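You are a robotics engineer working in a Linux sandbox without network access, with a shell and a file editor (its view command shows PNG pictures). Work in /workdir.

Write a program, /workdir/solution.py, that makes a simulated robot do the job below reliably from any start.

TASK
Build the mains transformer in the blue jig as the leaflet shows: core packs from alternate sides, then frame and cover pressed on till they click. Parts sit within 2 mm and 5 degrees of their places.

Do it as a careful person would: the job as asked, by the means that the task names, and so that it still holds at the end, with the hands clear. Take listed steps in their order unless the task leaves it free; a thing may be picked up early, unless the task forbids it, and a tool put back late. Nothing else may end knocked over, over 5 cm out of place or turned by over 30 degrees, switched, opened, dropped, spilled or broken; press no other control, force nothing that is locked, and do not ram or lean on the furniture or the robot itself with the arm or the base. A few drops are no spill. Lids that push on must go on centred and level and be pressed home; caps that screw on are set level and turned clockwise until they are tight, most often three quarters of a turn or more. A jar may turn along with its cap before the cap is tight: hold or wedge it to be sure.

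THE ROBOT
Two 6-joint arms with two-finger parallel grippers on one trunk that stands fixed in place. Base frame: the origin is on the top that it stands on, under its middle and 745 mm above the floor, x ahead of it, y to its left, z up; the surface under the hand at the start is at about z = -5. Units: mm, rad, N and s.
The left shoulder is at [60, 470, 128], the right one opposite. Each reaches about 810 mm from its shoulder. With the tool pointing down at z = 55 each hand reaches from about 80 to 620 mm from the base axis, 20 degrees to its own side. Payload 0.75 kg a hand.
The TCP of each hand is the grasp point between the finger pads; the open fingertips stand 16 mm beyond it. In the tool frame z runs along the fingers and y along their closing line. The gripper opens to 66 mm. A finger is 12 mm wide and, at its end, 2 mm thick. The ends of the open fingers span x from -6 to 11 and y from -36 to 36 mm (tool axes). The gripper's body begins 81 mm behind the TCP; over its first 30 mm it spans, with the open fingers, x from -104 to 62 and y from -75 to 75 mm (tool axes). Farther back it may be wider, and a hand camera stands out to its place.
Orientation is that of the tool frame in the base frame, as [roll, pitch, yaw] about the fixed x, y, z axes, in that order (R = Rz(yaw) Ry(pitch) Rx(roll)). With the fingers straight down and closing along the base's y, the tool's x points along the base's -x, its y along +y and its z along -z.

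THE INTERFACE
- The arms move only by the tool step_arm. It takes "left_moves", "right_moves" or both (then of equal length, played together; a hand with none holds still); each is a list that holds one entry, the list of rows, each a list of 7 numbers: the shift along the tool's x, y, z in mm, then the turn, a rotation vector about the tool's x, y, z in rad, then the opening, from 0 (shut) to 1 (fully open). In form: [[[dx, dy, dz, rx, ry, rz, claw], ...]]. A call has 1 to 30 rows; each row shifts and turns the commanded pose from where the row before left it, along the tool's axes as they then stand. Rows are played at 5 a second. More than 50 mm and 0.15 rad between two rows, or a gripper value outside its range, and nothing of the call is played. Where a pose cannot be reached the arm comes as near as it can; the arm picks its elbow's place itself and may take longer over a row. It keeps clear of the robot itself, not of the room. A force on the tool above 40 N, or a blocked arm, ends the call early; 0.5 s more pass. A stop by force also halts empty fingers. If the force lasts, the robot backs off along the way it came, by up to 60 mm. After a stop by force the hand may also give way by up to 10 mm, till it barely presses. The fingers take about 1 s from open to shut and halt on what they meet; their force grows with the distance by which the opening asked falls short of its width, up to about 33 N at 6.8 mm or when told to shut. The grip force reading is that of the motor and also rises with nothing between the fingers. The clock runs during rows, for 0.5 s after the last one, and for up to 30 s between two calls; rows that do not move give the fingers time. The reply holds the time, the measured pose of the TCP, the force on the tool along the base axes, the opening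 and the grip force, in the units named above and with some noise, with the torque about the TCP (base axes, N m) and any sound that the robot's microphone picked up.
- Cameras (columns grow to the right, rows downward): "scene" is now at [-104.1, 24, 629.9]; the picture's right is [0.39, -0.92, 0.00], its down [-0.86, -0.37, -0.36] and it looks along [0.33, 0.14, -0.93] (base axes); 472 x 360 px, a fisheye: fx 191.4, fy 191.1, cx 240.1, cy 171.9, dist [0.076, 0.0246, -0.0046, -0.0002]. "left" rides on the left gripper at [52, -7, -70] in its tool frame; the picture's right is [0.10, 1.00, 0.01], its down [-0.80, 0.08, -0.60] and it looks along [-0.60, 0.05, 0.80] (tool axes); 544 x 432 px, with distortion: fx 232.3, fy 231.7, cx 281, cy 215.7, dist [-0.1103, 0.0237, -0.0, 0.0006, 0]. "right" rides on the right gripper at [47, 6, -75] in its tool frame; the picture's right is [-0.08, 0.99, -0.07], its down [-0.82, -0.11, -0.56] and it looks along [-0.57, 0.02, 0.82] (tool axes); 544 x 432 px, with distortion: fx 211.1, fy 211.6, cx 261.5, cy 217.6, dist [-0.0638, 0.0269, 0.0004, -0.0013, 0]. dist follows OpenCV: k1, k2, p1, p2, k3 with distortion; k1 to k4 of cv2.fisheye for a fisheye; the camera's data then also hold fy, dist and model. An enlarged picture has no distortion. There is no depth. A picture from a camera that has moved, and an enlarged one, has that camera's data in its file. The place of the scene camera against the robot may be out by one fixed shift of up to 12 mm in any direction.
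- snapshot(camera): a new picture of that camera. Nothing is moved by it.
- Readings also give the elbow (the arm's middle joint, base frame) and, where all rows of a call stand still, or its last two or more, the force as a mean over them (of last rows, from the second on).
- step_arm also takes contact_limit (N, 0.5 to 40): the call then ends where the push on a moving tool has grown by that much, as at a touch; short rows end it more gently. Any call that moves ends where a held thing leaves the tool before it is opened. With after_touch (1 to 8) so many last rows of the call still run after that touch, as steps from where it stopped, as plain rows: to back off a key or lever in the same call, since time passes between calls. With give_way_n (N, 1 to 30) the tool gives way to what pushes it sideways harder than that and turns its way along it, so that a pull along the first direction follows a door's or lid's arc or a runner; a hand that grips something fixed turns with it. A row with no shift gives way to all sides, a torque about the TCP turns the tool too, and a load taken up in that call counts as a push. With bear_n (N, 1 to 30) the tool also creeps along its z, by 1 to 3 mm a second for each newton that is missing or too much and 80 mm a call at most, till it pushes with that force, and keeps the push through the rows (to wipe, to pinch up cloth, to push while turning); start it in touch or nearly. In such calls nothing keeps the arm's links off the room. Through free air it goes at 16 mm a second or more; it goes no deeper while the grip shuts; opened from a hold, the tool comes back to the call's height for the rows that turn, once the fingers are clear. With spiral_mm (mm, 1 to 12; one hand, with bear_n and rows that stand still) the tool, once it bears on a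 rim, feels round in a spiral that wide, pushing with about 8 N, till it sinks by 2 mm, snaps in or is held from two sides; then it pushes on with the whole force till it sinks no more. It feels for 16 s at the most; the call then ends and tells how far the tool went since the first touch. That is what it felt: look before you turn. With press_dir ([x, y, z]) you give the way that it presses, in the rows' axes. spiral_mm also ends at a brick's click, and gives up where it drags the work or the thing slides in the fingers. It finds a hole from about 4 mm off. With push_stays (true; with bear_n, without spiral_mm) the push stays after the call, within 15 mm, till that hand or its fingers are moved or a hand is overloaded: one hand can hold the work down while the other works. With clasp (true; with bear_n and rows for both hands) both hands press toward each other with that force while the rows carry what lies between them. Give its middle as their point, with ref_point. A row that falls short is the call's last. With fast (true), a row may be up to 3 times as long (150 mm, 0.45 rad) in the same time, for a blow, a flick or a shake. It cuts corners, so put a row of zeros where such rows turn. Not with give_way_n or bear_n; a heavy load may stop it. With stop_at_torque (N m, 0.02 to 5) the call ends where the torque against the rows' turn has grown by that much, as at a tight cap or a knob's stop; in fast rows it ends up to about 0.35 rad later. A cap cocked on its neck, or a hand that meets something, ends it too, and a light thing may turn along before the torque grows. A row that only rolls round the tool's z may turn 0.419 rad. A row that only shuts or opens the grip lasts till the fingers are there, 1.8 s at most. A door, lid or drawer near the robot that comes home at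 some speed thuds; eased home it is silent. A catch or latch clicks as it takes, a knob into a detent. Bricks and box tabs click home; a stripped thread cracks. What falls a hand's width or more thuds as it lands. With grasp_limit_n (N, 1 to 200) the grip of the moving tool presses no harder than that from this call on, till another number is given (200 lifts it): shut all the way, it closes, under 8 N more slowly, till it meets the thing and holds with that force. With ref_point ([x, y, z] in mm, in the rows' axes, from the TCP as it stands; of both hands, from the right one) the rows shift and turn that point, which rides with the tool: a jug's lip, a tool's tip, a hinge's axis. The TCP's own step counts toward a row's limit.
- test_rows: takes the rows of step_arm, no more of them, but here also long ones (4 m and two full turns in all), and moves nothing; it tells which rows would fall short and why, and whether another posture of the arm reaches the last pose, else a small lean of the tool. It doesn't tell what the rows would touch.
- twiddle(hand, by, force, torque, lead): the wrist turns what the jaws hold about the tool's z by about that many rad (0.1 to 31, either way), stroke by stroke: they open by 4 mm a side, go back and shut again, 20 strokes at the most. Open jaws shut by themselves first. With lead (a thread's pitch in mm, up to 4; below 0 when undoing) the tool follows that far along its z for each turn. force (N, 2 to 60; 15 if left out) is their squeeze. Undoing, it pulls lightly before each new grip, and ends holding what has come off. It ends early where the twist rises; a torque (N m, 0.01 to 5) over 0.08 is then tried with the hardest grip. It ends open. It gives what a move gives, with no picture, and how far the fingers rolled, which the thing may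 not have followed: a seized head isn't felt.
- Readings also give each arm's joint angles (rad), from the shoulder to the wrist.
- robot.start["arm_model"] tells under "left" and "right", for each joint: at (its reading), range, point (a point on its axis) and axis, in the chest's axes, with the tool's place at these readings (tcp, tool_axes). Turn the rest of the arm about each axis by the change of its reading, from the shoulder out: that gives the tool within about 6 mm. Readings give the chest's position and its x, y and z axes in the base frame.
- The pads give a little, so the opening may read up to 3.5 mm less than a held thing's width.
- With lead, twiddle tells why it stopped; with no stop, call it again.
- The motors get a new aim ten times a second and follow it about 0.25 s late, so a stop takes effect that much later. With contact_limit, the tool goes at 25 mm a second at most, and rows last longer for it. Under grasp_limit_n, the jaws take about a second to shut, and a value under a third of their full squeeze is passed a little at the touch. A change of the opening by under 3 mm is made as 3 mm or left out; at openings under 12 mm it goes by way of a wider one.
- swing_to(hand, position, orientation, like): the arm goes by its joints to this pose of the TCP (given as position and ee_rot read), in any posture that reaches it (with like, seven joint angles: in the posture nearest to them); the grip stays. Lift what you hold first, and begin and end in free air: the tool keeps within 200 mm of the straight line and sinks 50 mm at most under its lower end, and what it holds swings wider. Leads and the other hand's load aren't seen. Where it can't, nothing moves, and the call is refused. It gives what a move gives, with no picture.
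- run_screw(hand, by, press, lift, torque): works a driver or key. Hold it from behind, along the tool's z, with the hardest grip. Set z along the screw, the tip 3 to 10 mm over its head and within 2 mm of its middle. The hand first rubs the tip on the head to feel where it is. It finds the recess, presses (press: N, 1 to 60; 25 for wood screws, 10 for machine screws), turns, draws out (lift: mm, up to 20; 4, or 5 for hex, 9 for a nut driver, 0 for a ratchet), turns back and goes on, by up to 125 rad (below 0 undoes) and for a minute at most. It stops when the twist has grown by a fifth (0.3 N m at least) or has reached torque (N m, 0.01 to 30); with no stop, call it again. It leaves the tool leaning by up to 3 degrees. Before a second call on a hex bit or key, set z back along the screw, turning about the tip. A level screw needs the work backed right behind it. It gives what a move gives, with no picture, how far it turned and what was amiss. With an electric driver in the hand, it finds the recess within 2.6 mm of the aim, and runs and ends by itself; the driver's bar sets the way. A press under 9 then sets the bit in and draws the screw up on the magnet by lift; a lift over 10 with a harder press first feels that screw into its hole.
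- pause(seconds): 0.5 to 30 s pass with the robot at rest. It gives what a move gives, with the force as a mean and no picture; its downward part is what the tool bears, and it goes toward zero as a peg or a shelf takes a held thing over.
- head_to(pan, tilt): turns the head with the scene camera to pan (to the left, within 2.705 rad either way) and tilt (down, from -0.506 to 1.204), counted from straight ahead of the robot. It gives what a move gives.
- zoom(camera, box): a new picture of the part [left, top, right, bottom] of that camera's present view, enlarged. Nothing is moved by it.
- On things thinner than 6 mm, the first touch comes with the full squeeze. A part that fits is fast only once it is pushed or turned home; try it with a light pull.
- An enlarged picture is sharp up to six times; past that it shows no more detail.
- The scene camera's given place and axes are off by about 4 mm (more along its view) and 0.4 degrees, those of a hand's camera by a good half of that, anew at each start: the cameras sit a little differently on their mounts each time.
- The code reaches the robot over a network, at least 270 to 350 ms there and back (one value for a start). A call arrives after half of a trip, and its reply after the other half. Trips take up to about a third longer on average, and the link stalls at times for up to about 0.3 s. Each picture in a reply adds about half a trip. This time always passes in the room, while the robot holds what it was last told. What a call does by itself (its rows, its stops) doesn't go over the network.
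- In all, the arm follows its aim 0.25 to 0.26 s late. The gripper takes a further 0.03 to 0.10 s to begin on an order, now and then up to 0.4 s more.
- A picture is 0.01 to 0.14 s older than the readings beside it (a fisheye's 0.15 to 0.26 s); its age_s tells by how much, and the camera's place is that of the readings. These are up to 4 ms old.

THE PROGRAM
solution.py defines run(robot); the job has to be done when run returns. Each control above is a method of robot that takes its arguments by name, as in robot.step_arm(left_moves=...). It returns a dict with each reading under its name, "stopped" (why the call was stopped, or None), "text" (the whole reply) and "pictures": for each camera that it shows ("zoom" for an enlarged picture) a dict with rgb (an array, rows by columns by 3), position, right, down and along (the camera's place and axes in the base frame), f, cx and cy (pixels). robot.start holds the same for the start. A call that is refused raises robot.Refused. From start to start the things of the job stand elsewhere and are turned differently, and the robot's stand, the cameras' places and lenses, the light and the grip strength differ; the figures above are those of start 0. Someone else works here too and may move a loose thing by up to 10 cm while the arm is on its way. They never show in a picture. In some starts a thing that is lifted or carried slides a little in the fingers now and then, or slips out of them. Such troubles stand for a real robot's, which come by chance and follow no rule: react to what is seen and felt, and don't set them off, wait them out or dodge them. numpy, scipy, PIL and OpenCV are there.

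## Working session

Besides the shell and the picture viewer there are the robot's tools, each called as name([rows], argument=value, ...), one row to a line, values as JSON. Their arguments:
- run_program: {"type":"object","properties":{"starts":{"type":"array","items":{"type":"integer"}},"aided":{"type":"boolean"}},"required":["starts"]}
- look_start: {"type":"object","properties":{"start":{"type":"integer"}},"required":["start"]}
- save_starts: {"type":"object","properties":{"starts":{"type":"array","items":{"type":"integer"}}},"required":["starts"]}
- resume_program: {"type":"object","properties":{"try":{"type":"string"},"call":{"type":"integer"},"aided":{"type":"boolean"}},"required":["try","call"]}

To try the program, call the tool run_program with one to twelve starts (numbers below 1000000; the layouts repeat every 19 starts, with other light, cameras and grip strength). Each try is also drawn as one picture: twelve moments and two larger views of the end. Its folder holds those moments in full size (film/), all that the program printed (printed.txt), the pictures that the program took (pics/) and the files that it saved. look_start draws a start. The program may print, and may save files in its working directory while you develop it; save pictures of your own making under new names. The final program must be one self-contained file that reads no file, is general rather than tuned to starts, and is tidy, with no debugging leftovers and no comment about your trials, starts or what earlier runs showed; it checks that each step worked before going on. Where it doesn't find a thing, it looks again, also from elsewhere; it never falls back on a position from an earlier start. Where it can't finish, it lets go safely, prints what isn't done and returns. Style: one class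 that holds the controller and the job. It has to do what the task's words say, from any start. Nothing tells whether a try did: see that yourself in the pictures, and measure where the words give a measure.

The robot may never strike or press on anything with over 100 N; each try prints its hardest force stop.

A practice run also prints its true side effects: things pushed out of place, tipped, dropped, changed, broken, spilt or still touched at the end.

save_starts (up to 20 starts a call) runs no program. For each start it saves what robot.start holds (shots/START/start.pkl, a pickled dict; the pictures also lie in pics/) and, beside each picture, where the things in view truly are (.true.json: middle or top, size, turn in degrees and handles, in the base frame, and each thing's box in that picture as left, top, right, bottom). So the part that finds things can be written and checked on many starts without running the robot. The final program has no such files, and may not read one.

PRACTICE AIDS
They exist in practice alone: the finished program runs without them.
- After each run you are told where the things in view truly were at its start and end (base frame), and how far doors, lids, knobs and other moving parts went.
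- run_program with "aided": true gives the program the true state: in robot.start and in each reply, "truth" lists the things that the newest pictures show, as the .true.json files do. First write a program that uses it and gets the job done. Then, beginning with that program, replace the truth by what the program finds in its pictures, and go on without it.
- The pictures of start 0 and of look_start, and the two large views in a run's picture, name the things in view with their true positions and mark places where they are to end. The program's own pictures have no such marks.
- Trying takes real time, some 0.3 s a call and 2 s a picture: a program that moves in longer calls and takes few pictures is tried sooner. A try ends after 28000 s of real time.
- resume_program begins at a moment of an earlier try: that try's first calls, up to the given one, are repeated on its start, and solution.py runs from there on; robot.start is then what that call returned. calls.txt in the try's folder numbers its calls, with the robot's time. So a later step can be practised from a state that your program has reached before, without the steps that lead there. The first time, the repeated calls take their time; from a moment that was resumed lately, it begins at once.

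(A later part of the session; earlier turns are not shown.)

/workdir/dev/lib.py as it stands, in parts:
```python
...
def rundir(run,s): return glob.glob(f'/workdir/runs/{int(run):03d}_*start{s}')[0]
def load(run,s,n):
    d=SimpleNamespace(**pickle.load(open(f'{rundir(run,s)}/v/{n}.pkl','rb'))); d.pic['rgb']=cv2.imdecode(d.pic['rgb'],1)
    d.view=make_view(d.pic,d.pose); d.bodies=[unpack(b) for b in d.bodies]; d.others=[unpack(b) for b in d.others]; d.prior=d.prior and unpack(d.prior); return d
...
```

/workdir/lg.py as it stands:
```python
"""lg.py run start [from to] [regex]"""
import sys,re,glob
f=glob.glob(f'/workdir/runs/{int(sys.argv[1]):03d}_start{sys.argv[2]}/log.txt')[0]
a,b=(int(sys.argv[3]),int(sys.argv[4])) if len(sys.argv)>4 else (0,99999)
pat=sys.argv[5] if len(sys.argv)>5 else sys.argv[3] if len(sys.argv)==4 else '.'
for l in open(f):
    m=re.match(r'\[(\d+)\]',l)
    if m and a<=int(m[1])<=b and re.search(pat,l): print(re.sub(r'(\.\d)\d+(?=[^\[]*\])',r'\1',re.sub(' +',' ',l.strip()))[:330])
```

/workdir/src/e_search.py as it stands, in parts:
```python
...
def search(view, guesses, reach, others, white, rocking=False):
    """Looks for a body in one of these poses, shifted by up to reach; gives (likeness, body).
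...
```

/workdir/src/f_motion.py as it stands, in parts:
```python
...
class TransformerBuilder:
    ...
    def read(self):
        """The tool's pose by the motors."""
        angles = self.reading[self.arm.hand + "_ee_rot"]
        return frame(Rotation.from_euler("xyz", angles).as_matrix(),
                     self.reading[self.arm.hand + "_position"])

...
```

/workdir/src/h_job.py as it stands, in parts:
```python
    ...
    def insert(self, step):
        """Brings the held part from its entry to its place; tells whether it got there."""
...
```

```bash
cd /workdir && python lg.py 046 137 0 99999 'SKIP|STRAY|TRUE|MISHAP| core |CHECKPOINT (frame|cover|done)|pinched' | cut -c1-260 | tail -42
```

```text
[0] SKIP {2}
[112] TRUE ma 99,-80,44 y-98 t0
[128] MISHAP stopped in row 9 (right hand): the held thing left the tool; the commanded pose is now the measured one
[203] TRUE ma 99,-80,44 y-98 t0 | e- 98,-84,30 y81 t0
[253] STRAY deck 54.488 -0.723
[253] STRAY at [105.2 -27.4 1.7]
[333] TRUE ma 98,-81,44 y-99 t0 | e- 98,-85,30 y81 t0 | st 101,-25,30 y-140 t0 | e- 98,-77,37 y-98 t0
[369] TRUE ma 98,-81,44 y-99 t0 | e- 98,-85,30 y81 t0 | st 97,-98,37 y82 t0 | st 101,-25,30 y-140 t0 | e- 98,-77,37 y-98 t0
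[375] V105 core [2] [64] 1.475
[543] pinched 46.368 [ 0.1 -0.0 0.1]
[551] TRUE ma 98,-81,44 y-99 t0 | e- 98,-85,30 y81 t0 | st 100,-63,30 y81 t0
[626] TRUE ma 99,-81,44 y-99 t0 | e- 98,-85,30 y81 t0 | st 100,-63,30 y81 t0 | e- 99,-76,37 y-99 t0
[682] pinched 46.375 [-0.7 0.4 0.9]
[697] pinched 46.373 [-0.0 0.0 -0.2]
[705] TRUE ma 98,-81,44 y-99 t0 | e- 98,-85,30 y81 t0 | st 96,-98,37 y81 t0 | st 100,-63,30 y81 t0 | e- 99,-77,37 y-100 t0
[711] V196 core [2] [1] 1.453
[713] MISHAP there is no free way for the arm
[714] MISHAP there is no free way for the arm
[815] TRUE ma 99,-80,44 y-99 t0 | e- 98,-85,30 y81 t0 | st 96,-98,37 y81 t0 | e- 99,-76,37 y-99 t0 | e- 98,-84,45 y81 t0
[866] TRUE ma 99,-80,44 y-99 t0 | st 100,-63,30 y81 t0 | e- 99,-76,37 y-99 t0 | e- 98,-84,45 y81 t0 | st 102,-63,45 y-99 t0
[871] V236 core [2] [0] 1.253
[877] V238 core [4] [-2] 1.490
[1332] TRUE ma 99,-81,44 y-99 t0 | e- 100,-76,52 y-99 t0 | st 100,-63,30 y81 t0 | e- 99,-77,37 y-99 t0 | e- 98,-85,45 y81 t0 | st 101,-64,45 y-99 t0
[1377] TRUE ma 99,-81,44 y-99 t0 | e- 98,-85,30 y81 t0 | st 96,-98,37 y81 t0 | e- 100,-76,52 y-99 t0 | st 97,-97,52 y81 t0 | e- 98,-85,45 y81 t0 | st 101,-64,45 y-99 t0
[1383] V387 core [2, 6] [0, 1] 1.253
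[1389] V389 core [4] [0] 1.493
[1389] CHECKPOINT frame robot time 3693.000 real 3915.772
[1453] TRUE ma 99,-80,44 y-99 t0 | e- 98,-84,30 y81 t0 | st 96,-97,37 y81 t0 | e- 100,-76,52 y-99 t0 | e- 100,-76,37 y-99 t0 | st 92,-120,30 y-88 t180 | e- 98,-84,45 y81 t0 | st 102,-63,45 y-99 t0 | cl 99,-80,43 y81 t0
[1453] CHECKPOINT cover robot time 3827.900 real 4049.933
[1498] TRUE ma 99,-80,44 y-99 t0 | e- 98,-84,30 y81 t0 | st 96,-97,37 y81 t0 | e- 100,-76,52 y-99 t0 | e- 100,-76,37 y-99 t0 | st 92,-120,30 y-88 t180 | e- 98,-84,45 y81 t0 | st 102,-63,45 y-99 t0 | cl 99,-80,43 y81 t0 | te 99,-80,72 y81 t0
[1498] CHECKPOINT done robot time 3911.400 real 4117.470
```

View /workdir/runs/046_start137/film.png

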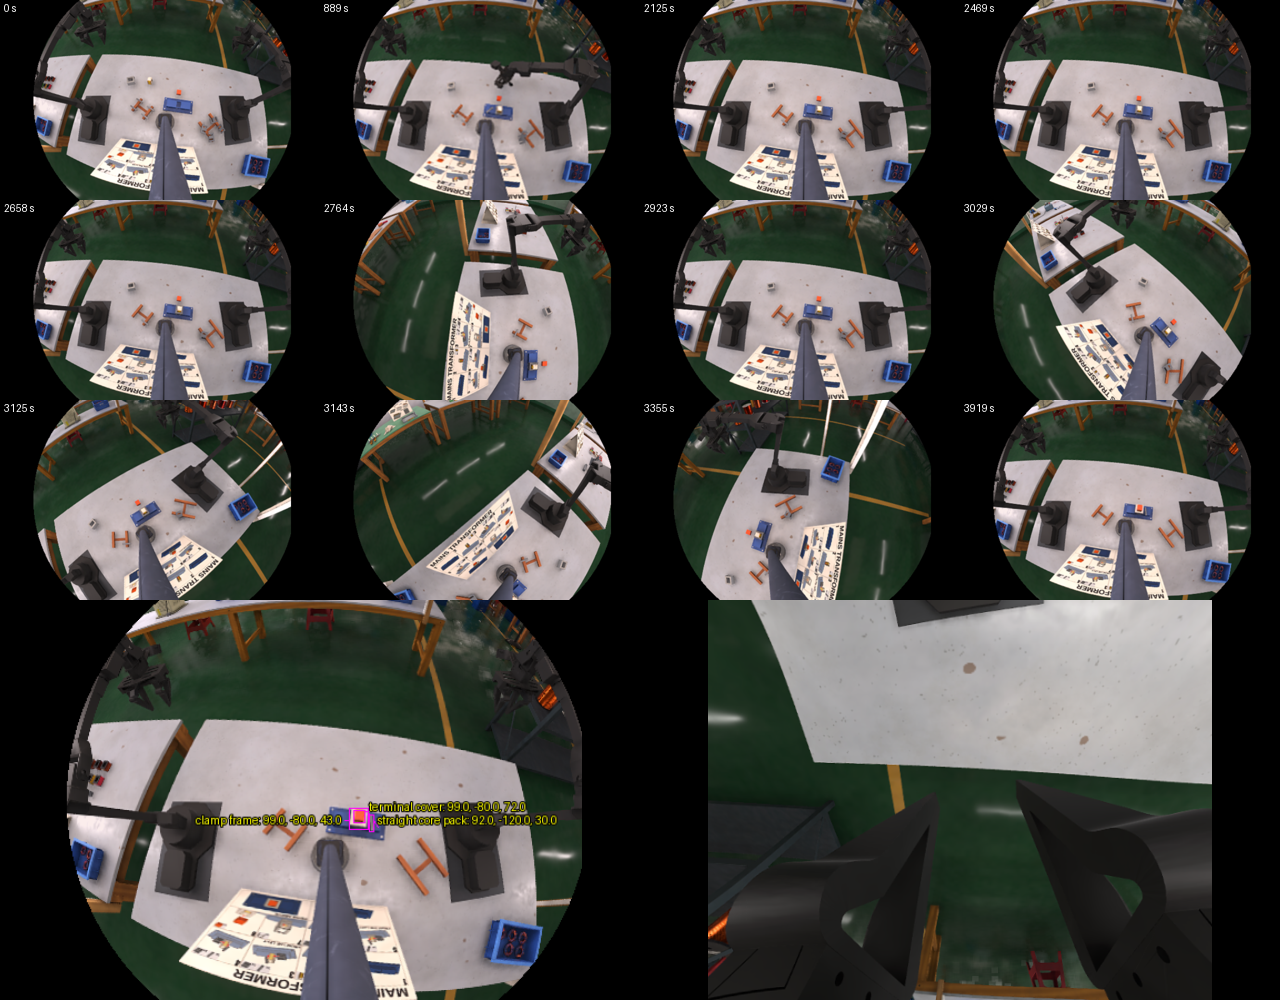

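```bash
cd /workdir && python lg.py 046 137 1366 1455 | cut -c1-170 | head -90; cd dev; python - <<'EOF'
from lib import *
for n in range(383,408):
    d=load(46,137,n)
    print(n,d.call,d.tag,[(t['centre'],round(t['yaw']),t['tilt']) for t in d.truth if 'straight' in t['name'] and t['centre'][1]<-85 and t['centre'][2]!=37])
EOF
```

```text
[1367] V380 match I pack 0.972 [ 0.0 0.2 0.3 0.5 0.0 -0.0]
[1369] V381 match jig 0.895 [ 0.0 -0.0 -0.0 -0.0 0.1 -0.0]
[1369] seen [ 0.6 0.0 0.6 -0.0 -0.6 -0.1]
[1374] V382 match jig 0.902 [ 0.1 0.2 0.2 -0.0 0.3 -0.0]
[1375] V383 match coil 0.914 [-0.3 -1.0 -0.3 -1.1 0.1 -0.1]
[1375] RESULT 0 coil [-0.0 -0.3 -0.0 -0.1 -0.9 -0.1]
[1376] V384 match E pack 0.927 [-0.1 0.3 -0.1 -0.0 -0.1 -0.0]
[1376] RESULT 7 E pack [-0.6 -0.2 -0.1 0.0 -0.3 0.0]
[1377] V385 match I pack 0.945 [-0.0 -0.1 -1.1 -0.3 0.1 0.2]
[1377] RESULT 8 I pack [ 0.5 -0.0 -0.5 -0. -0.2 0.2]
[1377] TRUE ma 99,-81,44 y-99 t0 | e- 98,-85,30 y81 t0 | st 96,-98,37 y81 t0 | e- 100,-76,52 y-99 t0 | st 97,-97,52 y81 t0 | e- 98,-85,45 y81 t0 | st 101,-64,45 y-99 t0
[1382] V386 match jig 0.891 [-0.2 -0.1 -0.0 -0.1 -0.0 -0.0]
[1383] V387 core [2, 6] [0, 1] 1.253
[1388] V388 match jig 0.945 [-0.3 -0.3 0.0 -0.0 0.0 -0.0]
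[1389] V389 core [4] [0] 1.493
[1389] CHECKPOINT frame robot time 3693.000 real 3915.772
[1389] plan 0.419 left [275.7 237.0 -2.1] [-0. -1. -0.] 10 None
[1394] V390 match frame 0.944 [ -2.7 -10.8 -2.0 0.2 -0.1 -0.2]
[1398] V391 match frame 0.874 [ 0.1 -0.3 0.6 0.3 0.2 0.0]
[1403] settle 5 [-0.0 0.4 -0.4 -0.1 -0.3 0.2] None
[1404] settle 0 [-0.7 -0.3 -0.1 -0.1 0.0 0.2] None
[1405] closed 47.800 48.695 32.800 [-0.9 -0.1 1.0]
[1408] V392 match frame 0.895 [ 0.0 -0.4 1.5 -0.2 0.1 0.2]
[1408] CHECKPOINT held robot time 3736.300 real 3937.423
[1412] V393 match frame 0.843 [-0.7 0.1 0.3 0.0 0.5 -0.1]
[1414] V394 match jig 0.911 [-0.1 0.2 -0.2 -0.3 -0.3 0.1 ]
[1417] settle 2 [ 1.5 -0.9 0.5 0.2 0.1 -0.1 ] None
[1419] V395 match frame 0.843 [ 0.4 0.0 -0.2 -0.2 0.0 -0.1 ]
[1421] V396 match jig 0.909 [ 0.1 0.1 -0.0 -0.3 -0.3 0.0]
[1429] settle 7 [-0.6 -2.5 1.1 -0.3 0.5 -0.1] None
[1429] lower 0.000 [ 2.6 -0.2 31.2 -0.5 -0.4 0.1] [-0.3, 6.1, -2.7]
[1430] lower 0.000 [-0.5 0.3 27.1 -0.0 0.3 0.1] [-0.1, -5.3, 6.9]
[1431] lower 0.250 [-0.8 0.4 26.7 -0.0 0.5 0.1] [0.3, -6.6, 11.5]
[1432] lower 0.575 [-0.5 0.8 27.4 -0.0 0.4 -0. ] [-0.4, -8.5, 2.2]
[1433] lower 0.997 [-1.1 1.1 26.9 -0.3 0.4 -0.1] [0.7, -10.2, 7.0]
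[1434] lower 1.547 [-1.0 1.2 26.9 -0.5 0.3 0.1] [0.5, -2.9, 2.1]
[1435] lower 2.261 [ 0.3 1.2 28.5 -0.3 0.1 0.1] [-0.4, 0.7, 1.5]
[1436] lower 0.000 [ 2.2 0.8 17.6 -0.3 -0.8 -0.0] [0.3, -9.7, 1.2]
[1437] lower 0.000 [ 0.8 0.6 11.5 0.1 -0.2 -0.2] [-0.4, -13.3, 0.8]
[1438] lower 0.000 [ 0.5 -0.7 5.7 -0.2 -0.0 0.0] [0.5, -1.6, 2.1]
[1439] lower 0.000 [ 0.7 -0.7 0.3 -0.1 -0.2 0.0] [0.5, -3.6, 7.0]
[1440] press 4.000 [0.5, -1.0, 8.5] [ 0. -0.1 -0.1 0. 0. 0. ]
[1441] press 6.000 [-1.2, 6.5, 7.1] [ 0. 0. -0.1 -0.0 0.0 -0. ]
[1442] press 8.000 [-0.6, 7.2, 10.8] [-0.1 0.3 -0.2 0. 0. 0. ]
[1443] press 10.000 [0.2, -1.7, 16.7] [ 0. 0.3 -0.3 -0.0 0.0 -0. ]
[1444] press 12.000 [-0.4, 5.9, 17.5] [ 0. 0.2 -0.4 -0.1 -0.0 -0. ]
[1445] TXT step_arm ['heard: snap']
[1445] press 14.000 [-0.2, 3.6, 20.4] [-0.3 0.4 -1.5 0.2 0.0 0. ]
[1451] V397 match jig 0.906 [ 0.2 0.0 0.1 -0.2 -0.2 0.0]
[1452] V398 match coil 0.886 [ 0.1 0.6 0.2 -0.4 0.3 0.0]
[1452] RESULT 0 coil [ 0.6 -0.4 0.2 0.0 -0.4 -0.1]
[1453] V399 match frame 0.923 [-0.0 -0.2 0.4 -0.2 -0.3 -0.0]
[1453] RESULT 9 frame [ 0.1 -0.0 -0.7 -0.3 -0.3 -0.0]
[1453] TRUE ma 99,-80,44 y-99 t0 | e- 98,-84,30 y81 t0 | st 96,-97,37 y81 t0 | e- 100,-76,52 y-99 t0 | e- 100,-76,37 y-99 t0 | st 92,-120,30 y-88 t180 | e- 98,-84,45 y81 
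[1453] CHECKPOINT cover robot time 3827.900 real 4049.933
[1453] plan 0.247 right [189.6 -90.2 -2.4] [-0. -1. -0.] 33 None
383 1375 match coil [([97.0, -97.0, 52.0], 81, 0)]
384 1376 match E pack [([97.0, -97.0, 52.0], 81, 0)]
385 1377 match I pack [([97.0, -97.0, 52.0], 81, 0)]
386 1382 match jig [([97.0, -97.0, 52.0], 81, 0)]
387 1383 core [2, 6] [0, 1] [([97.0, -97.0, 52.0], 81, 0)]
388 1388 match jig [([97.0, -97.0, 52.0], 81, 0)]
389 1389 core [4] [0] [([97.0, -97.0, 52.0], 81, 0)]
390 1394 match frame [([97.0, -97.0, 52.0], 81, 0)]
391 1398 match frame [([97.0, -97.0, 52.0], 81, 0)]
392 1408 match frame [([97.0, -97.0, 52.0], 81, 0)]
393 1412 match frame [([97.0, -97.0, 52.0], 81, 0)]
394 1414 match jig [([97.0, -97.0, 52.0], 81, 0)]
395 1419 match frame [([97.0, -97.0, 52.0], 81, 0)]
396 1421 match jig [([97.0, -97.0, 52.0], 81, 0)]
397 1451 match jig [([92.0, -120.0, 30.0], -88, 180)]
398 1452 match coil [([92.0, -120.0, 30.0], -88, 180)]
399 1453 match frame [([92.0, -120.0, 30.0], -88, 180)]
400 1459 match cover [([92.0, -120.0, 30.0], -88, 180)]
401 1463 match cover [([92.0, -120.0, 30.0], -88, 180)]
402 1472 match cover [([92.0, -120.0, 30.0], -88, 180)]
403 1475 match cover [([92.0, -120.0, 30.0], -88, 180)]
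404 1477 match jig [([92.0, -120.0, 30.0], -88, 180)]
405 1480 match cover [([92.0, -120.0, 30.0], -88, 180)]
406 1482 match jig [([92.0, -120.0, 30.0], -88, 180)]
407 1497 match jig [([92.0, -120.0, 30.0], -88, 180)]
```

```bash
cd /workdir && awk '$1>=1415 && $1<=1439 {printf "%s %s  err %.1f %.1f %.1f  bias %.1f %.1f %.1f %.1f %.1f %.1f  step %.1f %.1f %.1f %.1f %.1f %.1f  res %.1f %.1f %.1f %.1f %.1f %.1f\n",$1,$2,$29,$30,$31,$23*1e3,$24*1e3,$25*1e3,$26*1e3,$27*1e3,$28*1e3,($5-$11)*1e3,($6-$12)*1e3,($7-$13)*1e3,($8-$14)*1e3,($9-$15)*1e3,($10-$16)*1e3,($17-$5)*1e3,($18-$6)*1e3,($19-$7)*1e3,($20-$8)*1e3,($21-$9)*1e3,($22-$10)*1e3}' runs/046_start137/moves.txt; cat > dev/frm.py <<'EOF'
import glob,re,sys,numpy as np
for f in sorted(sum([glob.glob(f'/workdir/runs/{r}_start*/log.txt') for r in sys.argv[1:]],[])):
    L=open(f).read().splitlines(); held=None; prev=''; out=None
    for l in L:
        m=re.search(r'match (frame|cover|coil|E pack|I pack)',l)
        if m: held=m[1]
        if ' lower ' in l and held=='frame':
            v=np.array(re.search(r'\[([^\]]*)\] \[[^\]]*\]$',l)[1].split(),float); F=float(l.split()[2])
            if out is None: out=[f.split('/')[-2], re.sub(' +',' ',prev.split('] ',1)[1][:30])]
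            out.append('%s%.0f(%.1f)'%('F%.1f:'%F if F else '',v[2],v[0]))
        elif out: print(' '.join(out)[:230]); out=None
        prev=l
EOF
python dev/frm.py 036 041 044 046
```

```text
1415 glide  err -2.3 3.3 -2.6  bias 0.6 -0.5 -2.7 3.7 1.2 -11.2  step -3.7 23.6 80.5 7.3 -90.7 5.8  res -5.4 -8.6 24.5 4.3 -6.6 -7.4
1416 trim  err -3.2 0.8 -0.5  bias 0.6 -0.5 -2.7 3.7 1.2 -11.2  step 5.4 8.3 -24.1 -4.2 6.4 7.4  res -5.6 -9.1 18.7 -0.2 -12.4 -3.5
1417 trim  err -1.7 1.0 -0.6  bias 2.3 2.2 -5.7 3.7 4.2 -10.1  step 5.7 9.3 -18.7 0.0 12.3 3.6  res -4.0 -10.7 21.6 2.8 -14.7 -5.9
1422 trim  err 0.6 1.7 3.4  bias 3.5 5.2 -8.7 3.7 7.2 -8.3  step 0.0 15.5 -30.6 4.6 18.2 0.0  res 0.3 -10.8 8.8 2.2 1.2 0.6
1423 trim  err 0.2 0.8 2.8  bias 3.5 8.2 -11.3 3.0 6.9 -8.3  step 0.0 6.0 0.0 -3.1 -8.8 0.0  res 0.1 -5.7 0.9 1.1 3.9 0.1
1424 trim  err -0.1 0.5 -3.4  bias 3.5 9.9 -11.3 2.7 5.7 -8.3  step 0.0 5.2 0.0 -1.3 -4.7 0.0  res 0.3 -0.1 11.8 -1.1 -9.3 0.0
1425 trim  err -0.2 0.7 -3.7  bias 3.5 9.9 -11.3 3.0 8.5 -8.3  step 0.0 -6.5 0.0 0.0 0.0 0.0  res 0.1 -0.7 13.5 -1.0 -10.2 0.0
1426 trim  err -0.3 1.8 -1.2  bias 3.5 10.1 -11.3 3.0 8.5 -8.3  step 0.0 12.5 -34.8 1.3 27.8 0.0  res -0.7 -8.0 18.7 0.8 -8.5 -0.5
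1427 trim  err -0.1 1.7 -1.3  bias 3.5 12.5 -14.3 2.8 11.0 -8.3  step 0.0 -2.2 0.0 0.8 -7.6 0.0  res 0.0 -0.8 5.8 -0.4 2.6 0.0
1428 trim  err 0.1 1.0 -2.7  bias 3.5 12.8 -14.3 2.9 10.2 -8.3  step 0.0 -2.3 0.0 0.0 -7.6 0.0  res 0.4 1.2 6.8 -0.1 -2.3 -0.8
1429 trim  err 0.4 2.2 -1.1  bias 3.5 12.4 -14.3 2.9 10.9 -8.3  step 0.0 12.2 -31.5 0.0 23.5 1.5  res -0.4 -5.5 13.8 3.9 -2.1 -2.7
1430 glide  err -0.5 -0.3 0.8  bias 3.5 14.1 -17.3 2.9 11.6 -7.5  step 3.1 6.4 4.6 -10.3 -17.2 5.0  res -0.9 -4.7 6.0 -0.2 -6.7 -2.9
1431 glide  err -0.6 -0.4 4.6  bias 3.5 14.1 -17.3 2.9 11.6 -7.5  step 0.9 5.4 6.7 0.2 -6.7 2.8  res -0.7 -9.2 1.4 -1.3 -1.6 -2.6
1432 trimF  err -0.8 -0.3 1.8  bias 3.5 14.1 -17.3 2.9 11.6 -7.5  step 0.0 2.1 0.0 2.7 2.5 2.0  res -0.7 -1.8 -2.7 -2.1 2.0 -0.7
1433 trimF  err -1.4 -0.6 1.1  bias 3.5 14.6 -17.3 3.5 11.0 -7.3  step 0.0 2.8 0.0 3.8 0.0 0.0  res -2.9 -1.7 -0.3 1.0 -2.2 -1.0
1434 trimF  err -1.3 -0.7 1.1  bias 3.5 14.6 -17.3 3.5 11.0 -7.3  step 0.0 2.0 0.0 5.6 2.9 -2.0  res -1.9 -1.1 -1.7 -1.3 -1.2 -4.1
1435 trimF  err -1.4 0.6 2.6  bias 3.5 14.6 -17.3 3.5 11.0 -7.3  step 6.1 1.9 0.0 -8.3 2.7 8.5  res -4.0 -4.5 -0.5 4.3 4.6 -6.1
1436 trimF  err -0.4 1.7 -9.8  bias 4.7 16.0 -17.3 2.2 9.6 -5.5  step 0.0 2.1 0.0 4.8 -3.3 2.0  res -0.6 13.2 8.3 0.2 -2.9 0.0
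1437 glide  err -0.4 0.7 -1.1  bias 4.7 16.0 -17.3 2.2 9.6 -5.5  step 4.7 -3.3 22.3 -9.4 -32.9 3.8  res 0.2 1.3 1.4 -2.3 2.0 5.2
1438 glide  err 0.6 0.3 -0.8  bias 4.7 16.0 -17.3 2.2 9.6 -5.5  step -0.2 1.1 14.6 2.3 -20.4 -5.4  res -0.2 -0.4 3.4 3.8 -2.2 -0.7
1439 glide  err 0.7 0.5 -0.4  bias 4.7 16.0 -17.3 2.2 9.6 -5.5  step 0.2 3.2 10.8 -3.8 -14.7 0.6  res 0.4 2.5 -3.2 2.7 4.9 -0.1
036_start11 settle 2 [ 0.12 -0.15 -0.51 -0 34(0.1) 30(0.7) 25(0.8) 20(0.7) 15(0.7) 11(0.8) 6(0.6) 2(0.8)
036_start13 settle 3 [-0.15 -0.09 -0.27 0 35(0.2) 31(0.3) 26(1.2) 21(0.8) 16(0.7) 11(1.1) 6(1.1) 2(0.6)
036_start15 settle 3 [ 0.09 -0.02 0.38 0 35(0.0) 31(0.4) 27(0.2) 23(0.9) 20(0.8) 16(1.0) 12(0.5) 8(0.7) 3(0.3) F0.2:2(-0.3)
036_start21 settle 2 [0.1 0.22 0.67 0.41  34(-0.2) 30(0.3) F0.2:27(0.1) F0.6:27(0.8) F1.0:27(0.7) F1.5:27(0.1) F2.3:28(-0.1) 25(1.4) F0.2:22(-0.3) F0.6:22(0.5) F1.0:22(-0.4) F1.5:22(1.4) F2.3:21(0.5) 16(0.7) F0.2:15(0.9) 12(0.9) F
036_start30 settle 0 [ 0.24 -0.33 -1.06 0 34(0.3) 30(0.7) 26(0.1) 23(1.1) 19(0.3) 15(0.2) 10(0.8) 5(0.3) 1(0.5)
036_start34 settle 3 [-0.37 -0.17 1.05 0 34(0.2) 30(0.0) F0.2:27(0.4) 25(-0.8) F0.2:23(0.5) F0.6:21(-1.0) F1.0:21(-0.4) F1.5:22(0.8) 19(-0.9) 16(0.7) F0.2:13(1.1) F0.6:12(1.0) F1.0:12(-0.3) F1.5:12(0.1) F2.3:11(-0.6) 8(-0.3) 5(0.1
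036_start36 settle 2 [ 0.03 -0.05 0.91 0 35(0.0) 30(-0.9) 25(-0.9) 20(-1.5) 14(-1.7) 8(-1.3) 3(-0.4) F0.2:1(-0.7)
036_start37 settle 7 [ 0.22 -0.26 -2.24 0 36(0.1) 32(0.1) F0.2:29(-0.3) F0.6:30(0.2) F1.0:29(0.7) 26(0.0) 22(0.1) 18(0.0) 10(-0.2) F0.2:7(-0.7) 4(0.5) F0.2:2(-0.3)
036_start9 settle 0 [-0.23 -0.38 -1.18 0 39(0.4) 35(0.4) 32(0.6) 29(0.8) 25(0.6) 21(0.1) 18(0.3) 14(0.2) 10(0.2) 6(0.6) 2(0.3)
041_start52 settle 1 [-0.09 0.29 0.92 -0 35(-0.2) 30(1.1) 25(0.8) 21(0.7) 16(0.7) 12(1.0) 7(0.2) 2(0.3)
041_start53 settle 6 [-0.11 0.25 -0.06 0 36(-0.2) 30(0.1) 24(-0.7) 19(-0.1) 14(0.2) 10(0.3) 5(-0.6) 1(-0.4)
041_start54 settle 0 [ 0.14 0.26 -1.07 0 34(-0.3) 29(-0.0) F0.2:26(-0.2) F0.2:25(0.8) F0.6:26(0.1) F1.0:26(-0.7) F1.0:25(-0.9) F1.0:23(-0.5) F1.0:21(-0.8) F1.0:20(-0.3) F1.0:19(-0.8) F1.0:18(-0.7) F1.0:16(-0.3) 13(-0.7) 9(-0.1) 3(
041_start55 berth 2.253 [285. -35. 14 35(1.8) 31(0.1) 26(-0.2) F0.2:23(-1.9) F0.2:22(0.2) F0.6:22(-0.7) F1.0:22(0.2)
041_start55 settle 0 [-0.14 0.25 0. 0 36(-0.1) 32(-0.4) 26(0.0) 21(-0.4) 16(-0.3) 11(-0.4) 6(-0.1) 1(0.1)
041_start56 settle 7 [ 0.4 -2.43 0.8 0 33(1.6) 30(0.4) 24(0.1) 19(0.4) 15(0.1) F0.2:12(0.9) F0.6:12(1.1) F0.6:12(0.7) F1.0:11(-0.1) 9(1.4) 4(0.8) F0.2:2(0.5)
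041_start58 settle 0 [ 0.28 -0.17 0.21 0 37(0.2) 33(0.1) 29(0.2) F0.2:27(-0.8) F0.2:26(0.7) F0.6:26(-0.4) F1.0:26(-0.0) F1.5:25(0.3) F1.5:24(0.8) F1.5:23(1.0) F2.3:23(-0.3) F2.3:21(0.6) F2.3:20(-0.4) F2.3:19(0.1) F3.2:19(0.8) 16(-
041_start60 settle 2 [ 0.01 -0.12 -0.32 -0 37(0.1) 33(-0.9) 27(-0.5) 22(-1.4) 18(-1.4) 13(-0.8) 7(-0.6) 2(0.0)
041_start62 settle 2 [-0.05 -0.36 0.43 -0 34(0.3) F0.2:32(0.5) F0.6:31(0.2) F1.0:31(-0.5) F1.0:29(-1.3) F1.5:29(-0.0) F1.5:29(-0.2) F1.5:27(-1.1) F2.3:27(0.2) 24(-1.2) F0.2:23(0.1) F0.2:22(0.6) F0.6:22(0.5) F1.0:21(-0.4) F1.5:21(-
041_start63 settle 1 [ 0.05 0.5 -0.26 -0 38(0.4) 34(0.7) 30(0.5) 25(0.4) 20(0.1) 16(0.4) 12(0.0) 7(-0.3) 4(0.0) F0.2:1(-0.1)
041_start64 settle 7 [-0.44 -0.24 -0.48 -0 33(0.4) 28(0.9) 25(-0.2) 19(0.5) 13(0.3) 9(0.2) 4(1.1) 0(0.4)
041_start65 settle 3 [ 0.08 -0.3 0.77 -0 33(0.2) 28(1.2) 25(1.1) F0.2:23(1.5) F0.2:22(0.6) F0.6:22(0.2) F1.0:22(-0.4) F1.5:22(0.1) F1.5:21(-0.3) F1.5:19(-1.0) F2.3:19(0.4) 17(-0.2) 13(0.4) 9(0.6) 6(0.7) 2(0.5)
041_start66 settle 4 [-0.47 -0. -0.4 -0 38(0.0) 34(-0.0) 30(0.3) 26(-0.1) 22(0.1) 16(-0.5) 12(0.5) 8(0.8) 4(-0.2) F0.2:2(0.6)
044_start112 berth 2.246 [285. -35. 14 36(0.2) 30(-0.6) 26(0.3) 18(-1.2) 14(0.9) 8(0.3) F0.2:8(0.1) F0.6:8(0.6) F1.0:8(0.9)
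044_start112 settle 0 [ 0.11 -0.08 -0.6 -0 37(0.0) 31(0.2) 27(0.6) 23(0.3) 18(0.6) F0.2:15(1.2) F0.6:15(1.2) F1.0:15(0.8) F1.5:16(1.0) F2.3:15(0.8) F3.2:15(0.6) F4.4:15(0.9) F6.0:15(1.0) F8.0:15(1.4)
044_start112 settle 2 [ 0.38 -0.19 0.32 -0 36(-0.0) 30(-0.0) 24(0.6) 20(0.3) 16(1.6) F0.2:15(2.5) F0.6:16(1.9) F1.0:16(1.1) F1.5:16(1.0) F2.3:16(1.1) F3.2:16(1.1) F4.4:16(1.0) F6.0:16(1.1) F8.0:16(1.0)
044_start112 berth 2.008 [ 285. -105.  38(1.6) 33(0.5) 29(0.3) 23(-1.1) 19(0.0) 14(0.5) 10(0.1) F0.2:9(0.3) F0.6:9(0.3) F1.0:9(-0.1)
044_start112 settle 2 [ 0.07 -0.32 -1.02 -0 37(0.2) 33(0.4) 29(-0.5) 24(-0.1) 19(0.2) 14(-0.0) 9(0.2) 4(0.2) F0.2:1(0.0)
044_start113 settle 7 [-0.25 0.37 -0.1 -0 34(-0.1) 29(0.9) 24(0.7) 19(0.5) 14(0.2) 10(0.0) 4(-0.2) F0.2:1(-0.4)
044_start114 settle 7 [ 0.26 1.25 0.5 -0 34(-1.1) 30(-1.2) 26(0.1) 21(-0.7) 16(-0.6) 13(-0.2) 7(-0.8) 4(-0.2) F0.2:1(-0.2)
044_start116 settle 7 [ 0.25 -1.27 0.47 0 34(1.0) 31(-0.1) 24(1.7) F0.2:21(-0.2) 19(-0.8) 15(-0.5) 11(-0.1) 6(-0.3) 1(-0.1)
044_start118 settle 3 [-0.22 -0.08 1.13 0 31(0.1) F0.2:30(0.3) F0.6:30(-0.6) F1.0:29(1.1) F1.0:28(0.4) F1.5:29(1.1) F1.5:28(0.4) F1.5:26(1.4) F1.5:25(0.0) F1.5:25(1.4) 22(1.1) 16(0.3) 11(0.6) 7(0.5) 3(0.1) F0.2:2(0.2)
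044_start119 settle 4 [ 0.03 0.19 -0.58 0 35(-0.2) F0.2:33(0.7) F0.2:32(0.2) F0.6:32(-1.2) F0.6:32(1.5) F1.0:32(1.1) F1.5:32(1.2) F1.5:32(0.5) F1.5:31(-0.6) 28(-0.9) 23(-0.4) 19(0.3) 16(1.1) 12(0.4) 8(-0.2) 4(-0.2) F0.2:3(0.5) F0.
044_start121 settle 6 [-0.21 -0.45 0.86 0 32(0.5) 27(1.6) 23(0.3) F0.2:20(0.0) F0.6:20(0.1) F0.6:19(-0.5) F0.6:18(-0.4) F1.0:18(0.1) F1.5:17(-0.4) F1.5:16(0.4) F2.3:16(1.0) F2.3:14(0.8) F2.3:12(1.1) F2.3:11(1.1) F2.3:9(1.2) 6(0.5)
044_start122 settle 1 [ 0.12 -0.25 -0.24 0 34(0.1) 29(1.0) 25(0.8) 22(0.2) 17(0.9) 12(0.5) 7(0.2) 3(0.2) F0.2:1(-0.0)
044_start123 settle 0 [ 0.13 -0.14 -0.34 0 38(0.1) 32(-0.6) 27(0.1) 23(0.3) 19(0.1) 15(-0.3) 11(-0.6) 7(-0.1) 2(-0.1)
046_start137 settle 7 [-0.62 -2.56 1.11 -0 31(2.6) 27(-0.6) F0.2:27(-0.8) F0.6:27(-0.5) F1.0:27(-1.1) F1.5:27(-1.1) F2.3:29(0.4) 18(2.3) 12(0.8) 6(0.5) 0(0.8)
046_start138 settle 7 [ 0.05 0.2 -0.09 0 35(-0.2) 30(-0.2) 25(0.5) 20(0.6) 15(0.2) 10(-0.5) 5(0.5) 1(-0.4)
046_start139 settle 5 [ 0.1 0.26 0.02 -0 38(0.3) 33(-0.2) F0.2:30(0.2) F0.2:30(0.1) F0.6:29(-0.4) F1.0:29(-0.1) F1.0:27(-0.3) F1.5:28(-0.1) F2.3:27(0.4) F2.3:26(-0.5) F3.2:25(-0.6) F3.2:24(-0.6) F3.2:23(0.1) 18(-0.8) 14(0.1) 8(0.4
046_start140 settle 2 [ 0.33 -0.04 -0.46 -0 33(-0.1) 30(-0.9) F0.2:27(-1.2) F0.6:27(-0.7) F0.6:25(-0.1) F1.0:25(-0.1) 22(0.9) 16(-0.5) F0.2:14(-0.9) F0.6:15(-0.8) F1.0:15(-0.4) F1.0:14(-1.2) F1.5:15(-0.4) F2.3:15(-0.6) F3.2:15(-0.
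046_start140 settle 1 [ 0.22 0.18 1.18 -0 32(-0.3) 27(-0.3) 21(-0.5) 16(-0.3) F0.2:14(-0.8) F0.6:15(-1.2) F1.0:15(-1.1) F1.5:15(0.7) F1.5:15(0.4) F2.3:15(-1.1) F3.2:14(-0.8) F4.4:14(-0.9) F6.0:14(-0.9) F8.0:14(-1.1)
046_start140 berth 2.080 [215. -35. 7 39(0.1) 33(-1.2) 27(-0.8) 22(-0.9) 15(-0.4) 9(-0.5) F0.2:7(-0.5) F0.6:7(-0.4) F1.0:7(0.0)
046_start140 settle 5 [ 0.24 0.08 0.39 0 33(-0.2) 28(-0.4) 24(-0.2) 20(0.1) 16(-0.0) 12(0.6) 8(0.0) F0.2:7(0.7) F0.6:8(0.3) F1.0:8(0.0) F1.0:7(0.4) F1.5:7(0.2) F1.5:6(0.3) F1.5:5(0.6) F2.3:4(0.1) F2.3:2(-0.5)
046_start141 settle 2 [-0.23 -0.16 -0.39 -0 34(0.3) 29(0.4) 25(0.6) 21(0.9) 17(0.9) 12(0.5) 8(0.1) 4(0.4) 0(0.4)
046_start142 settle 1 [ 0.21 0.14 0.18 -0 37(-0.1) 34(0.9) 29(-0.1) 25(0.3) 20(0.7) 16(0.7) 12(1.3) 8(0.9) 4(1.0) F0.2:2(1.0)
046_start143 settle 2 [ 0.11 0.24 -0.51 0 37(-0.2) 34(0.8) 29(0.8) 25(0.8) 19(-0.3) 14(0.5) 9(0.8) 4(0.6) 0(0.4)
046_start144 settle 1 [-0.27 0.16 -0.45 0 34(-0.1) 30(-0.3) 26(-0.1) 22(-1.1) 17(0.3) 12(-0.7) 9(-0.1) 4(-0.0) F0.2:1(-0.5)
046_start145 settle 3 [-0.02 -0.14 -0.55 0 37(0.1) 33(-0.6) 29(-0.3) 24(-0.1) 21(0.3) 16(-1.2) 12(-0.3) 7(0.7) 2(-0.6)
```

```bash
cd /workdir && cat show.py && python show.py 046 137 520 385 389 395 396 399 397
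```

```text
"""show.py run start width views...  (n or a-b; suffix r = raw)"""
import sys; sys.path.insert(0,'/workdir/dev')
from lib import *
run,s,w=sys.argv[1],sys.argv[2],int(sys.argv[3]); ims=[]
for a in sys.argv[4:]:
    if ':' in a: s,a=a.split(':')
    raw=a.endswith('r'); a=a.rstrip('r')
    for n in range(int(a.split('-')[0]),int(a.split('-')[-1])+1):
        d=load(run,s,n); im=draw(d.view,[] if raw else d.bodies[:1],d.others,k=min(w/d.view.size[0],.85*w/d.view.size[1]))
        cv2.putText(im,f'{s}:{n} {d.tag} {d.score:.2f}',(3,12),0,.42,(255,0,255),1); ims.append(im)
save(tile(ims,max(1,1500//w)))
```

View /workdir/pics/m.png

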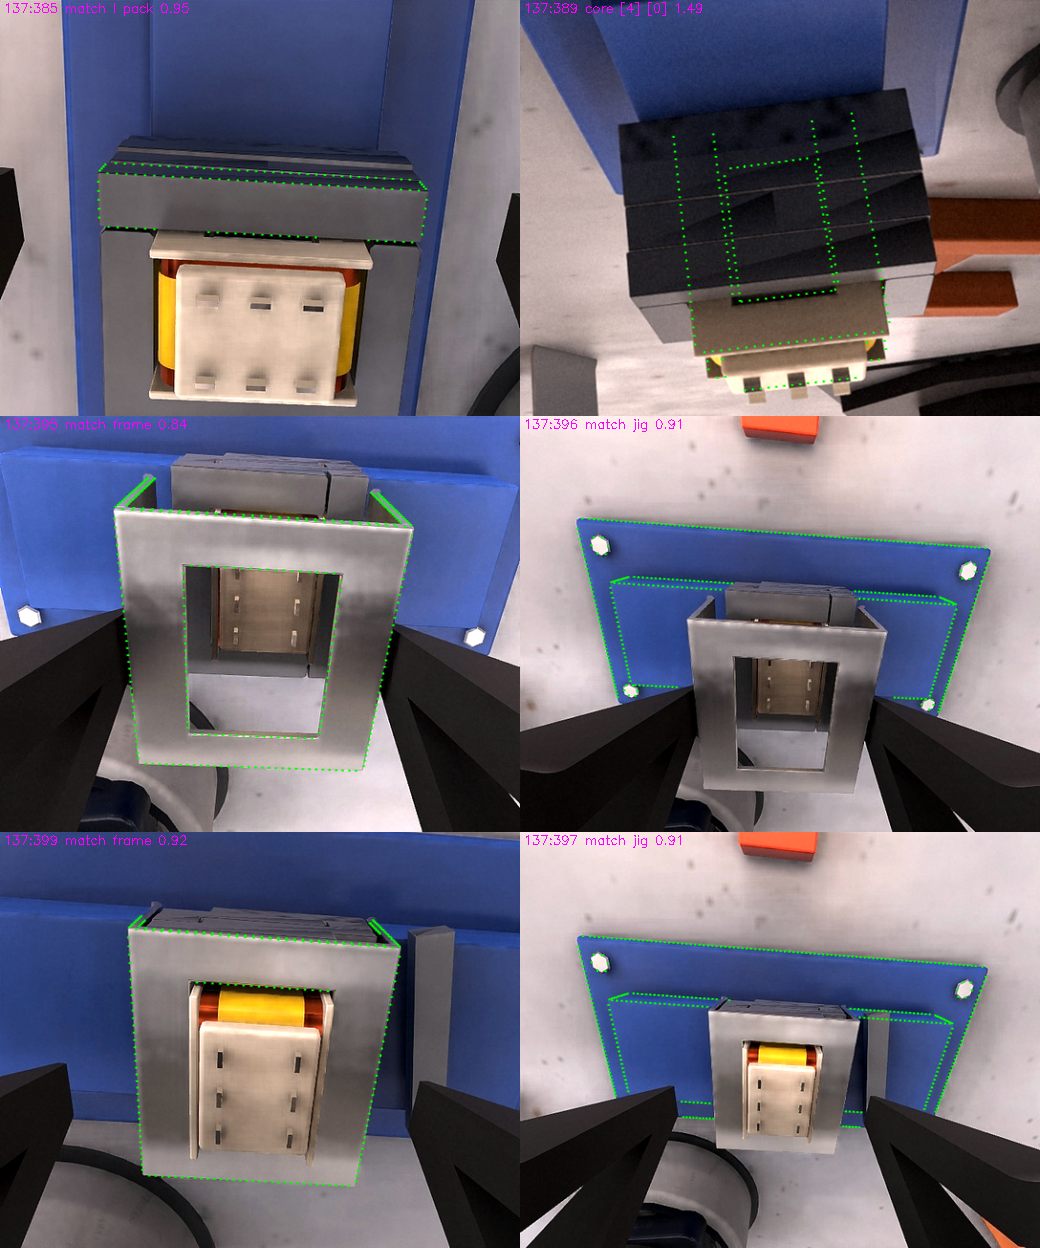

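```bash
cd /workdir && cat > dev/trimq.py <<'EOF'
import glob,numpy as np
np.set_printoptions(precision=2,suppress=True,linewidth=170)
R=[];names=[]
for f in sorted(glob.glob('/workdir/runs/04[1456]_start*/moves.txt')):
    for l in open(f):
        a=l.split()
        if a[1]=='trim': R.append([float(x) for x in a[4:]]); names.append((f.split('/')[-2],a[0],a[2],a[3]))
R=np.array(R); q=R[:,:6]; step=(q-R[:,6:12])*1e3; res=(R[:,12:18]-q)*1e3; e=R[:,24:27]
print(len(R))
for lo,hi in zip([.4,.6,.7,.8,.9,1,1.2,1.5,2,2.5],[.6,.7,.8,.9,1,1.2,1.5,2,2.5,3.1]):
    m=(q[:,2]>lo)&(q[:,2]<=hi); mm=m&(np.abs(step[:,2])>3)
    if m.sum()>3: print(lo,hi,m.sum(),'xy err',np.percentile(np.hypot(*e[m,:2].T),[50,90,99]),'z',np.percentile(abs(e[m,2]),[50,90,99]),'gain j3',1+(res[mm,2]@step[mm,2])/(step[mm,2]@step[mm,2]) if mm.sum() else '', mm.sum())
from collections import Counter
print(Counter((n[0],n[2],n[3]) for n,x in zip(names,q) if x[2]<0.8).most_common(40))
print([x[:6] for n,x in zip(names,R) if n[0]=='046_start137' and n[1]=='1426'])
EOF
python dev/trimq.py
```

```text
3406
0.6 0.7 11 xy err [1.41 1.89 2.03] z [4.36 6.3  6.45] gain j3 0.9270127132428514 8
0.7 0.8 49 xy err [0.88 1.82 2.24] z [1.22 3.3  5.  ] gain j3 0.7467128027681655 24
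0.8 0.9 101 xy err [0.85 1.88 2.66] z [1.29 3.59 4.72] gain j3 0.5807103721896846 16
0.9 1 172 xy err [0.78 1.6  2.52] z [1.07 4.51 5.83] gain j3 0.7943667041409461 34
1 1.2 396 xy err [0.7  1.59 3.16] z [0.97 2.68 4.95] gain j3 0.9323584224729585 56
1.2 1.5 542 xy err [0.73 1.77 3.04] z [0.98 3.86 7.17] gain j3 0.743228139616006 67
1.5 2 1314 xy err [0.63 1.35 2.94] z [0.65 1.99 3.95] gain j3 0.6879235054961593 68
2 2.5 712 xy err [0.74 2.13 4.52] z [0.82 2.18 5.71] gain j3 0.849243498603368 87
2.5 3.1 109 xy err [0.63 1.63 2.7 ] z [0.54 1.21 1.81] gain j3 0.7094328318122403 18
[(('045_start131', 'left', 'Ip'), 16), (('044_start112', 'right', '-'), 11), (('046_start143', 'right', '-'), 8), (('046_start137', 'left', '-'), 6), (('045_start125', 'left', 'coi'), 5), (('046_start137', 'left', 'fra'), 5), (('046_start139', 'left', '-'), 5), (('045_start124', 'right', '-'), 2), (('046_start144', 'left', 'coi'), 1)]
[array([-1.5 ,  0.78,  0.79,  0.02,  1.6 ,  1.85])]
```

```bash
cd /workdir && cat > dev/drift.py <<'EOF'
import sys; sys.path.insert(0,'/workdir/dev')
from lib import *
run,s,hand=sys.argv[1:4]
rows=[]
for l in open(rundir(run,s)+'/moves.txt'):
    a=l.split()
    if a[1]=='trim' and a[2]==hand:
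        v=np.array(a[4:],float); q=v[:6]; step=q-v[6:12]; res=v[12:18]-q; bias=v[18:24]
        need=np.where(np.abs(step)>1e-5,(bias-res)*1e3,np.nan)
        print(a[0],a[3],q,' need',np.round(need))
EOF
python dev/drift.py 46 137 left | tail -60; grep -c . runs/046_start137/log.txt; grep TXT runs/046_start137/log.txt | cut -c1-200 | awk '{$1="";print}' | sort | uniq -c | sort -rn | head
```

```text
498 - [-1.48  0.58  1.34  0.    1.24 -2.11]  need [nan nan nan  1.  8. nan]
514 Ip [-1.49  0.72  1.07  0.01  1.38  0.29]  need [nan  4. nan nan  9. -4.]
515 Ip [-1.49  0.72  1.07  0.01  1.38  0.29]  need [nan  3. nan nan  9. -9.]
516 Ip [-1.49  0.72  1.07  0.01  1.38  0.29]  need [nan  3. nan nan nan -5.]
517 Ip [-1.49  0.72  1.08  0.01  1.37  0.29]  need [nan  3. nan -1.  3. -6.]
518 Ip [-1.49  0.72  1.08  0.01  1.37  0.29]  need [nan  4. nan  4.  4. nan]
519 Ip [-1.49  0.72  1.08  0.01  1.37  0.29]  need [nan nan nan  0.  5. -7.]
520 Ip [-1.49  0.72  1.08  0.01  1.37  0.29]  need [nan nan nan  0. nan nan]
521 Ip [-1.49  0.72  1.08  0.01  1.37  0.29]  need [nan nan nan  1.  5. nan]
560 - [-0.97  0.7   1.17  0.01  1.28 -2.51]  need [ 3. -1.  9. nan -5. nan]
561 - [-0.97  0.7   1.17  0.01  1.28 -2.51]  need [ 2. -1.  2.  2. -1. nan]
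562 - [-0.97  0.7   1.17  0.01  1.29 -2.51]  need [ 1. -0.  1.  3. nan -9.]
563 - [-0.97  0.7   1.17  0.01  1.29 -2.51]  need [  0.  -1.  -3.   2.  nan -11.]
565 - [-0.97  0.72  1.18  0.01  1.26 -2.51]  need [ 6. nan nan nan  2. -7.]
566 - [-0.97  0.72  1.18  0.01  1.26 -2.51]  need [ 5. nan nan nan -2. nan]
567 - [-0.97  0.72  1.18  0.01  1.26 -2.51]  need [ 5. nan -6.  2.  3. nan]
579 Ep [-1.48  0.66  1.14  0.    1.35  0.3 ]  need [ 3.  5. nan nan  0. -6.]
584 Ep [-1.48  0.66  1.15  0.    1.35  0.3 ]  need [nan nan nan  2.  5. -6.]
827 - [-1.49 -0.    2.29  0.01  0.88  2.32]  need [  0.   5.  nan  nan   6. -17.]
828 - [-1.49 -0.01  2.3   0.01  0.87  2.31]  need [ -1.   1.  -3.   5.  -1. -16.]
829 - [-1.49 -0.01  2.3   0.01  0.87  2.31]  need [ -1.   3.  -7.   3.   4. -16.]
830 - [-1.49 -0.    2.3   0.01  0.87  2.31]  need [ -3.   5.  nan  nan  -2. -18.]
831 - [-1.49 -0.    2.3   0.01  0.87  2.32]  need [ -4.   5.  nan  nan  -3. -19.]
832 - [-1.49 -0.    2.3   0.01  0.87  2.31]  need [ -4.   6.  nan   4.   4. -15.]
843 Ip [-1.48  0.68  1.09 -0.01  1.38  0.3 ]  need [ 4. nan nan  1. nan -9.]
844 Ip [-1.48  0.68  1.09 -0.01  1.38  0.3 ]  need [  6.  nan -14.   4.   8.  -8.]
845 Ip [-1.48  0.68  1.09 -0.01  1.38  0.3 ]  need [  5.  nan -14.  nan   3.  -8.]
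850 Ip [-1.48  0.7   1.07  0.    1.4   0.3 ]  need [ nan  14. -15.   3.   6.  nan]
851 Ip [-1.48  0.69  1.07  0.    1.4   0.29]  need [nan 10. nan  4. 10. -6.]
852 Ip [-1.48  0.69  1.07  0.    1.4   0.29]  need [ nan   9.  nan   4.  10. -10.]
1286 - [-1.17  0.94  0.73 -0.08  1.31  0.47]  need [ 7. 12. nan -1. 13. -6.]
1287 - [-1.17  0.94  0.73 -0.08  1.31  0.47]  need [  5.  nan -17.   2.  nan  -9.]
1288 - [-1.17  0.94  0.73 -0.08  1.31  0.46]  need [ nan  nan -13.   4.  nan  -6.]
1290 - [-1.17  0.97  0.71 -0.08  1.3   0.47]  need [ nan  nan -10.   7.  -0.  -7.]
1291 - [-1.17  0.97  0.71 -0.08  1.3   0.47]  need [ nan  nan -17.   2.  11.  -7.]
1292 - [-1.17  0.97  0.71 -0.08  1.3   0.47]  need [ nan  nan -13.  nan   2.  nan]
1307 Ep [-1.46  0.51  1.38 -0.06  1.08  0.35]  need [ nan  nan  nan   4.   1. -11.]
1308 Ep [-1.46  0.51  1.38 -0.06  1.08  0.35]  need [nan nan nan nan  0. -9.]
1309 Ep [-1.46  0.51  1.38 -0.06  1.08  0.35]  need [nan 11. nan  2.  2. nan]
1343 - [-1.76  0.15  2.11  0.26  0.84  1.88]  need [ 4.  5. nan  5.  6. -7.]
1344 - [-1.76  0.15  2.11  0.25  0.84  1.89]  need [nan  4. nan nan -1. -9.]
1345 - [-1.76  0.15  2.11  0.25  0.84  1.89]  need [ nan   6.  nan   4.  nan -10.]
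1358 Ip [-1.48  0.69  1.07 -0.04  1.21 -2.84]  need [nan 11. nan  5.  5. -7.]
1359 Ip [-1.48  0.69  1.07 -0.04  1.21 -2.84]  need [ nan   9.  nan   2.   0. -10.]
1364 Ip [-1.48  0.69  1.07 -0.04  1.21 -2.84]  need [nan nan nan  4.  4. nan]
1399 - [-0.84  0.05  2.14  0.01  0.97 -2.57]  need [ -3.   0.   1.  nan  nan -13.]
1400 - [-0.84  0.05  2.14  0.01  0.97 -2.57]  need [ -3.  -4.   5.  nan  -2. -14.]
1401 - [-0.84  0.05  2.14  0.01  0.97 -2.57]  need [ 1. -3.  3. nan  3. -9.]
1402 - [-0.84  0.05  2.14  0.01  0.97 -2.57]  need [ nan  -3.   2.   2.  nan -12.]
1403 - [-0.84  0.05  2.13  0.01  0.98 -2.57]  need [nan -1. nan  5. -1. nan]
1416 fra [-1.5   0.78  0.8   0.01  1.59  1.85]  need [  6.   9. -21.   4.  14.  -8.]
1417 fra [-1.5   0.78  0.8   0.01  1.59  1.85]  need [  6.  13. -27.  nan  19.  -4.]
1422 fra [-1.51  0.78  0.79  0.02  1.6   1.85]  need [ nan  16. -18.   1.   6.  nan]
1423 fra [-1.51  0.78  0.8   0.02  1.59  1.85]  need [nan 14. nan  2.  3. nan]
1424 fra [-1.51  0.78  0.8   0.02  1.59  1.85]  need [nan 10. nan  4. 15. nan]
1425 fra [-1.5   0.77  0.81  0.02  1.58  1.85]  need [nan 11. nan nan nan nan]
1426 fra [-1.5   0.78  0.79  0.02  1.6   1.85]  need [ nan  18. -30.   2.  17.  nan]
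1427 fra [-1.51  0.77  0.81  0.02  1.58  1.85]  need [nan 13. nan  3.  8. nan]
1428 fra [-1.51  0.77  0.81  0.02  1.58  1.85]  need [nan 12. nan nan 12. nan]
1429 fra [-1.51  0.78  0.79  0.02  1.6   1.85]  need [ nan  18. -28.  nan  13.  -6.]
884
      2  TXT step_arm ['heard: snap']
      1  TXT step_arm ['stopped in row 9 (right hand): the held thing left the tool; the commanded pose is now the measured one']
```

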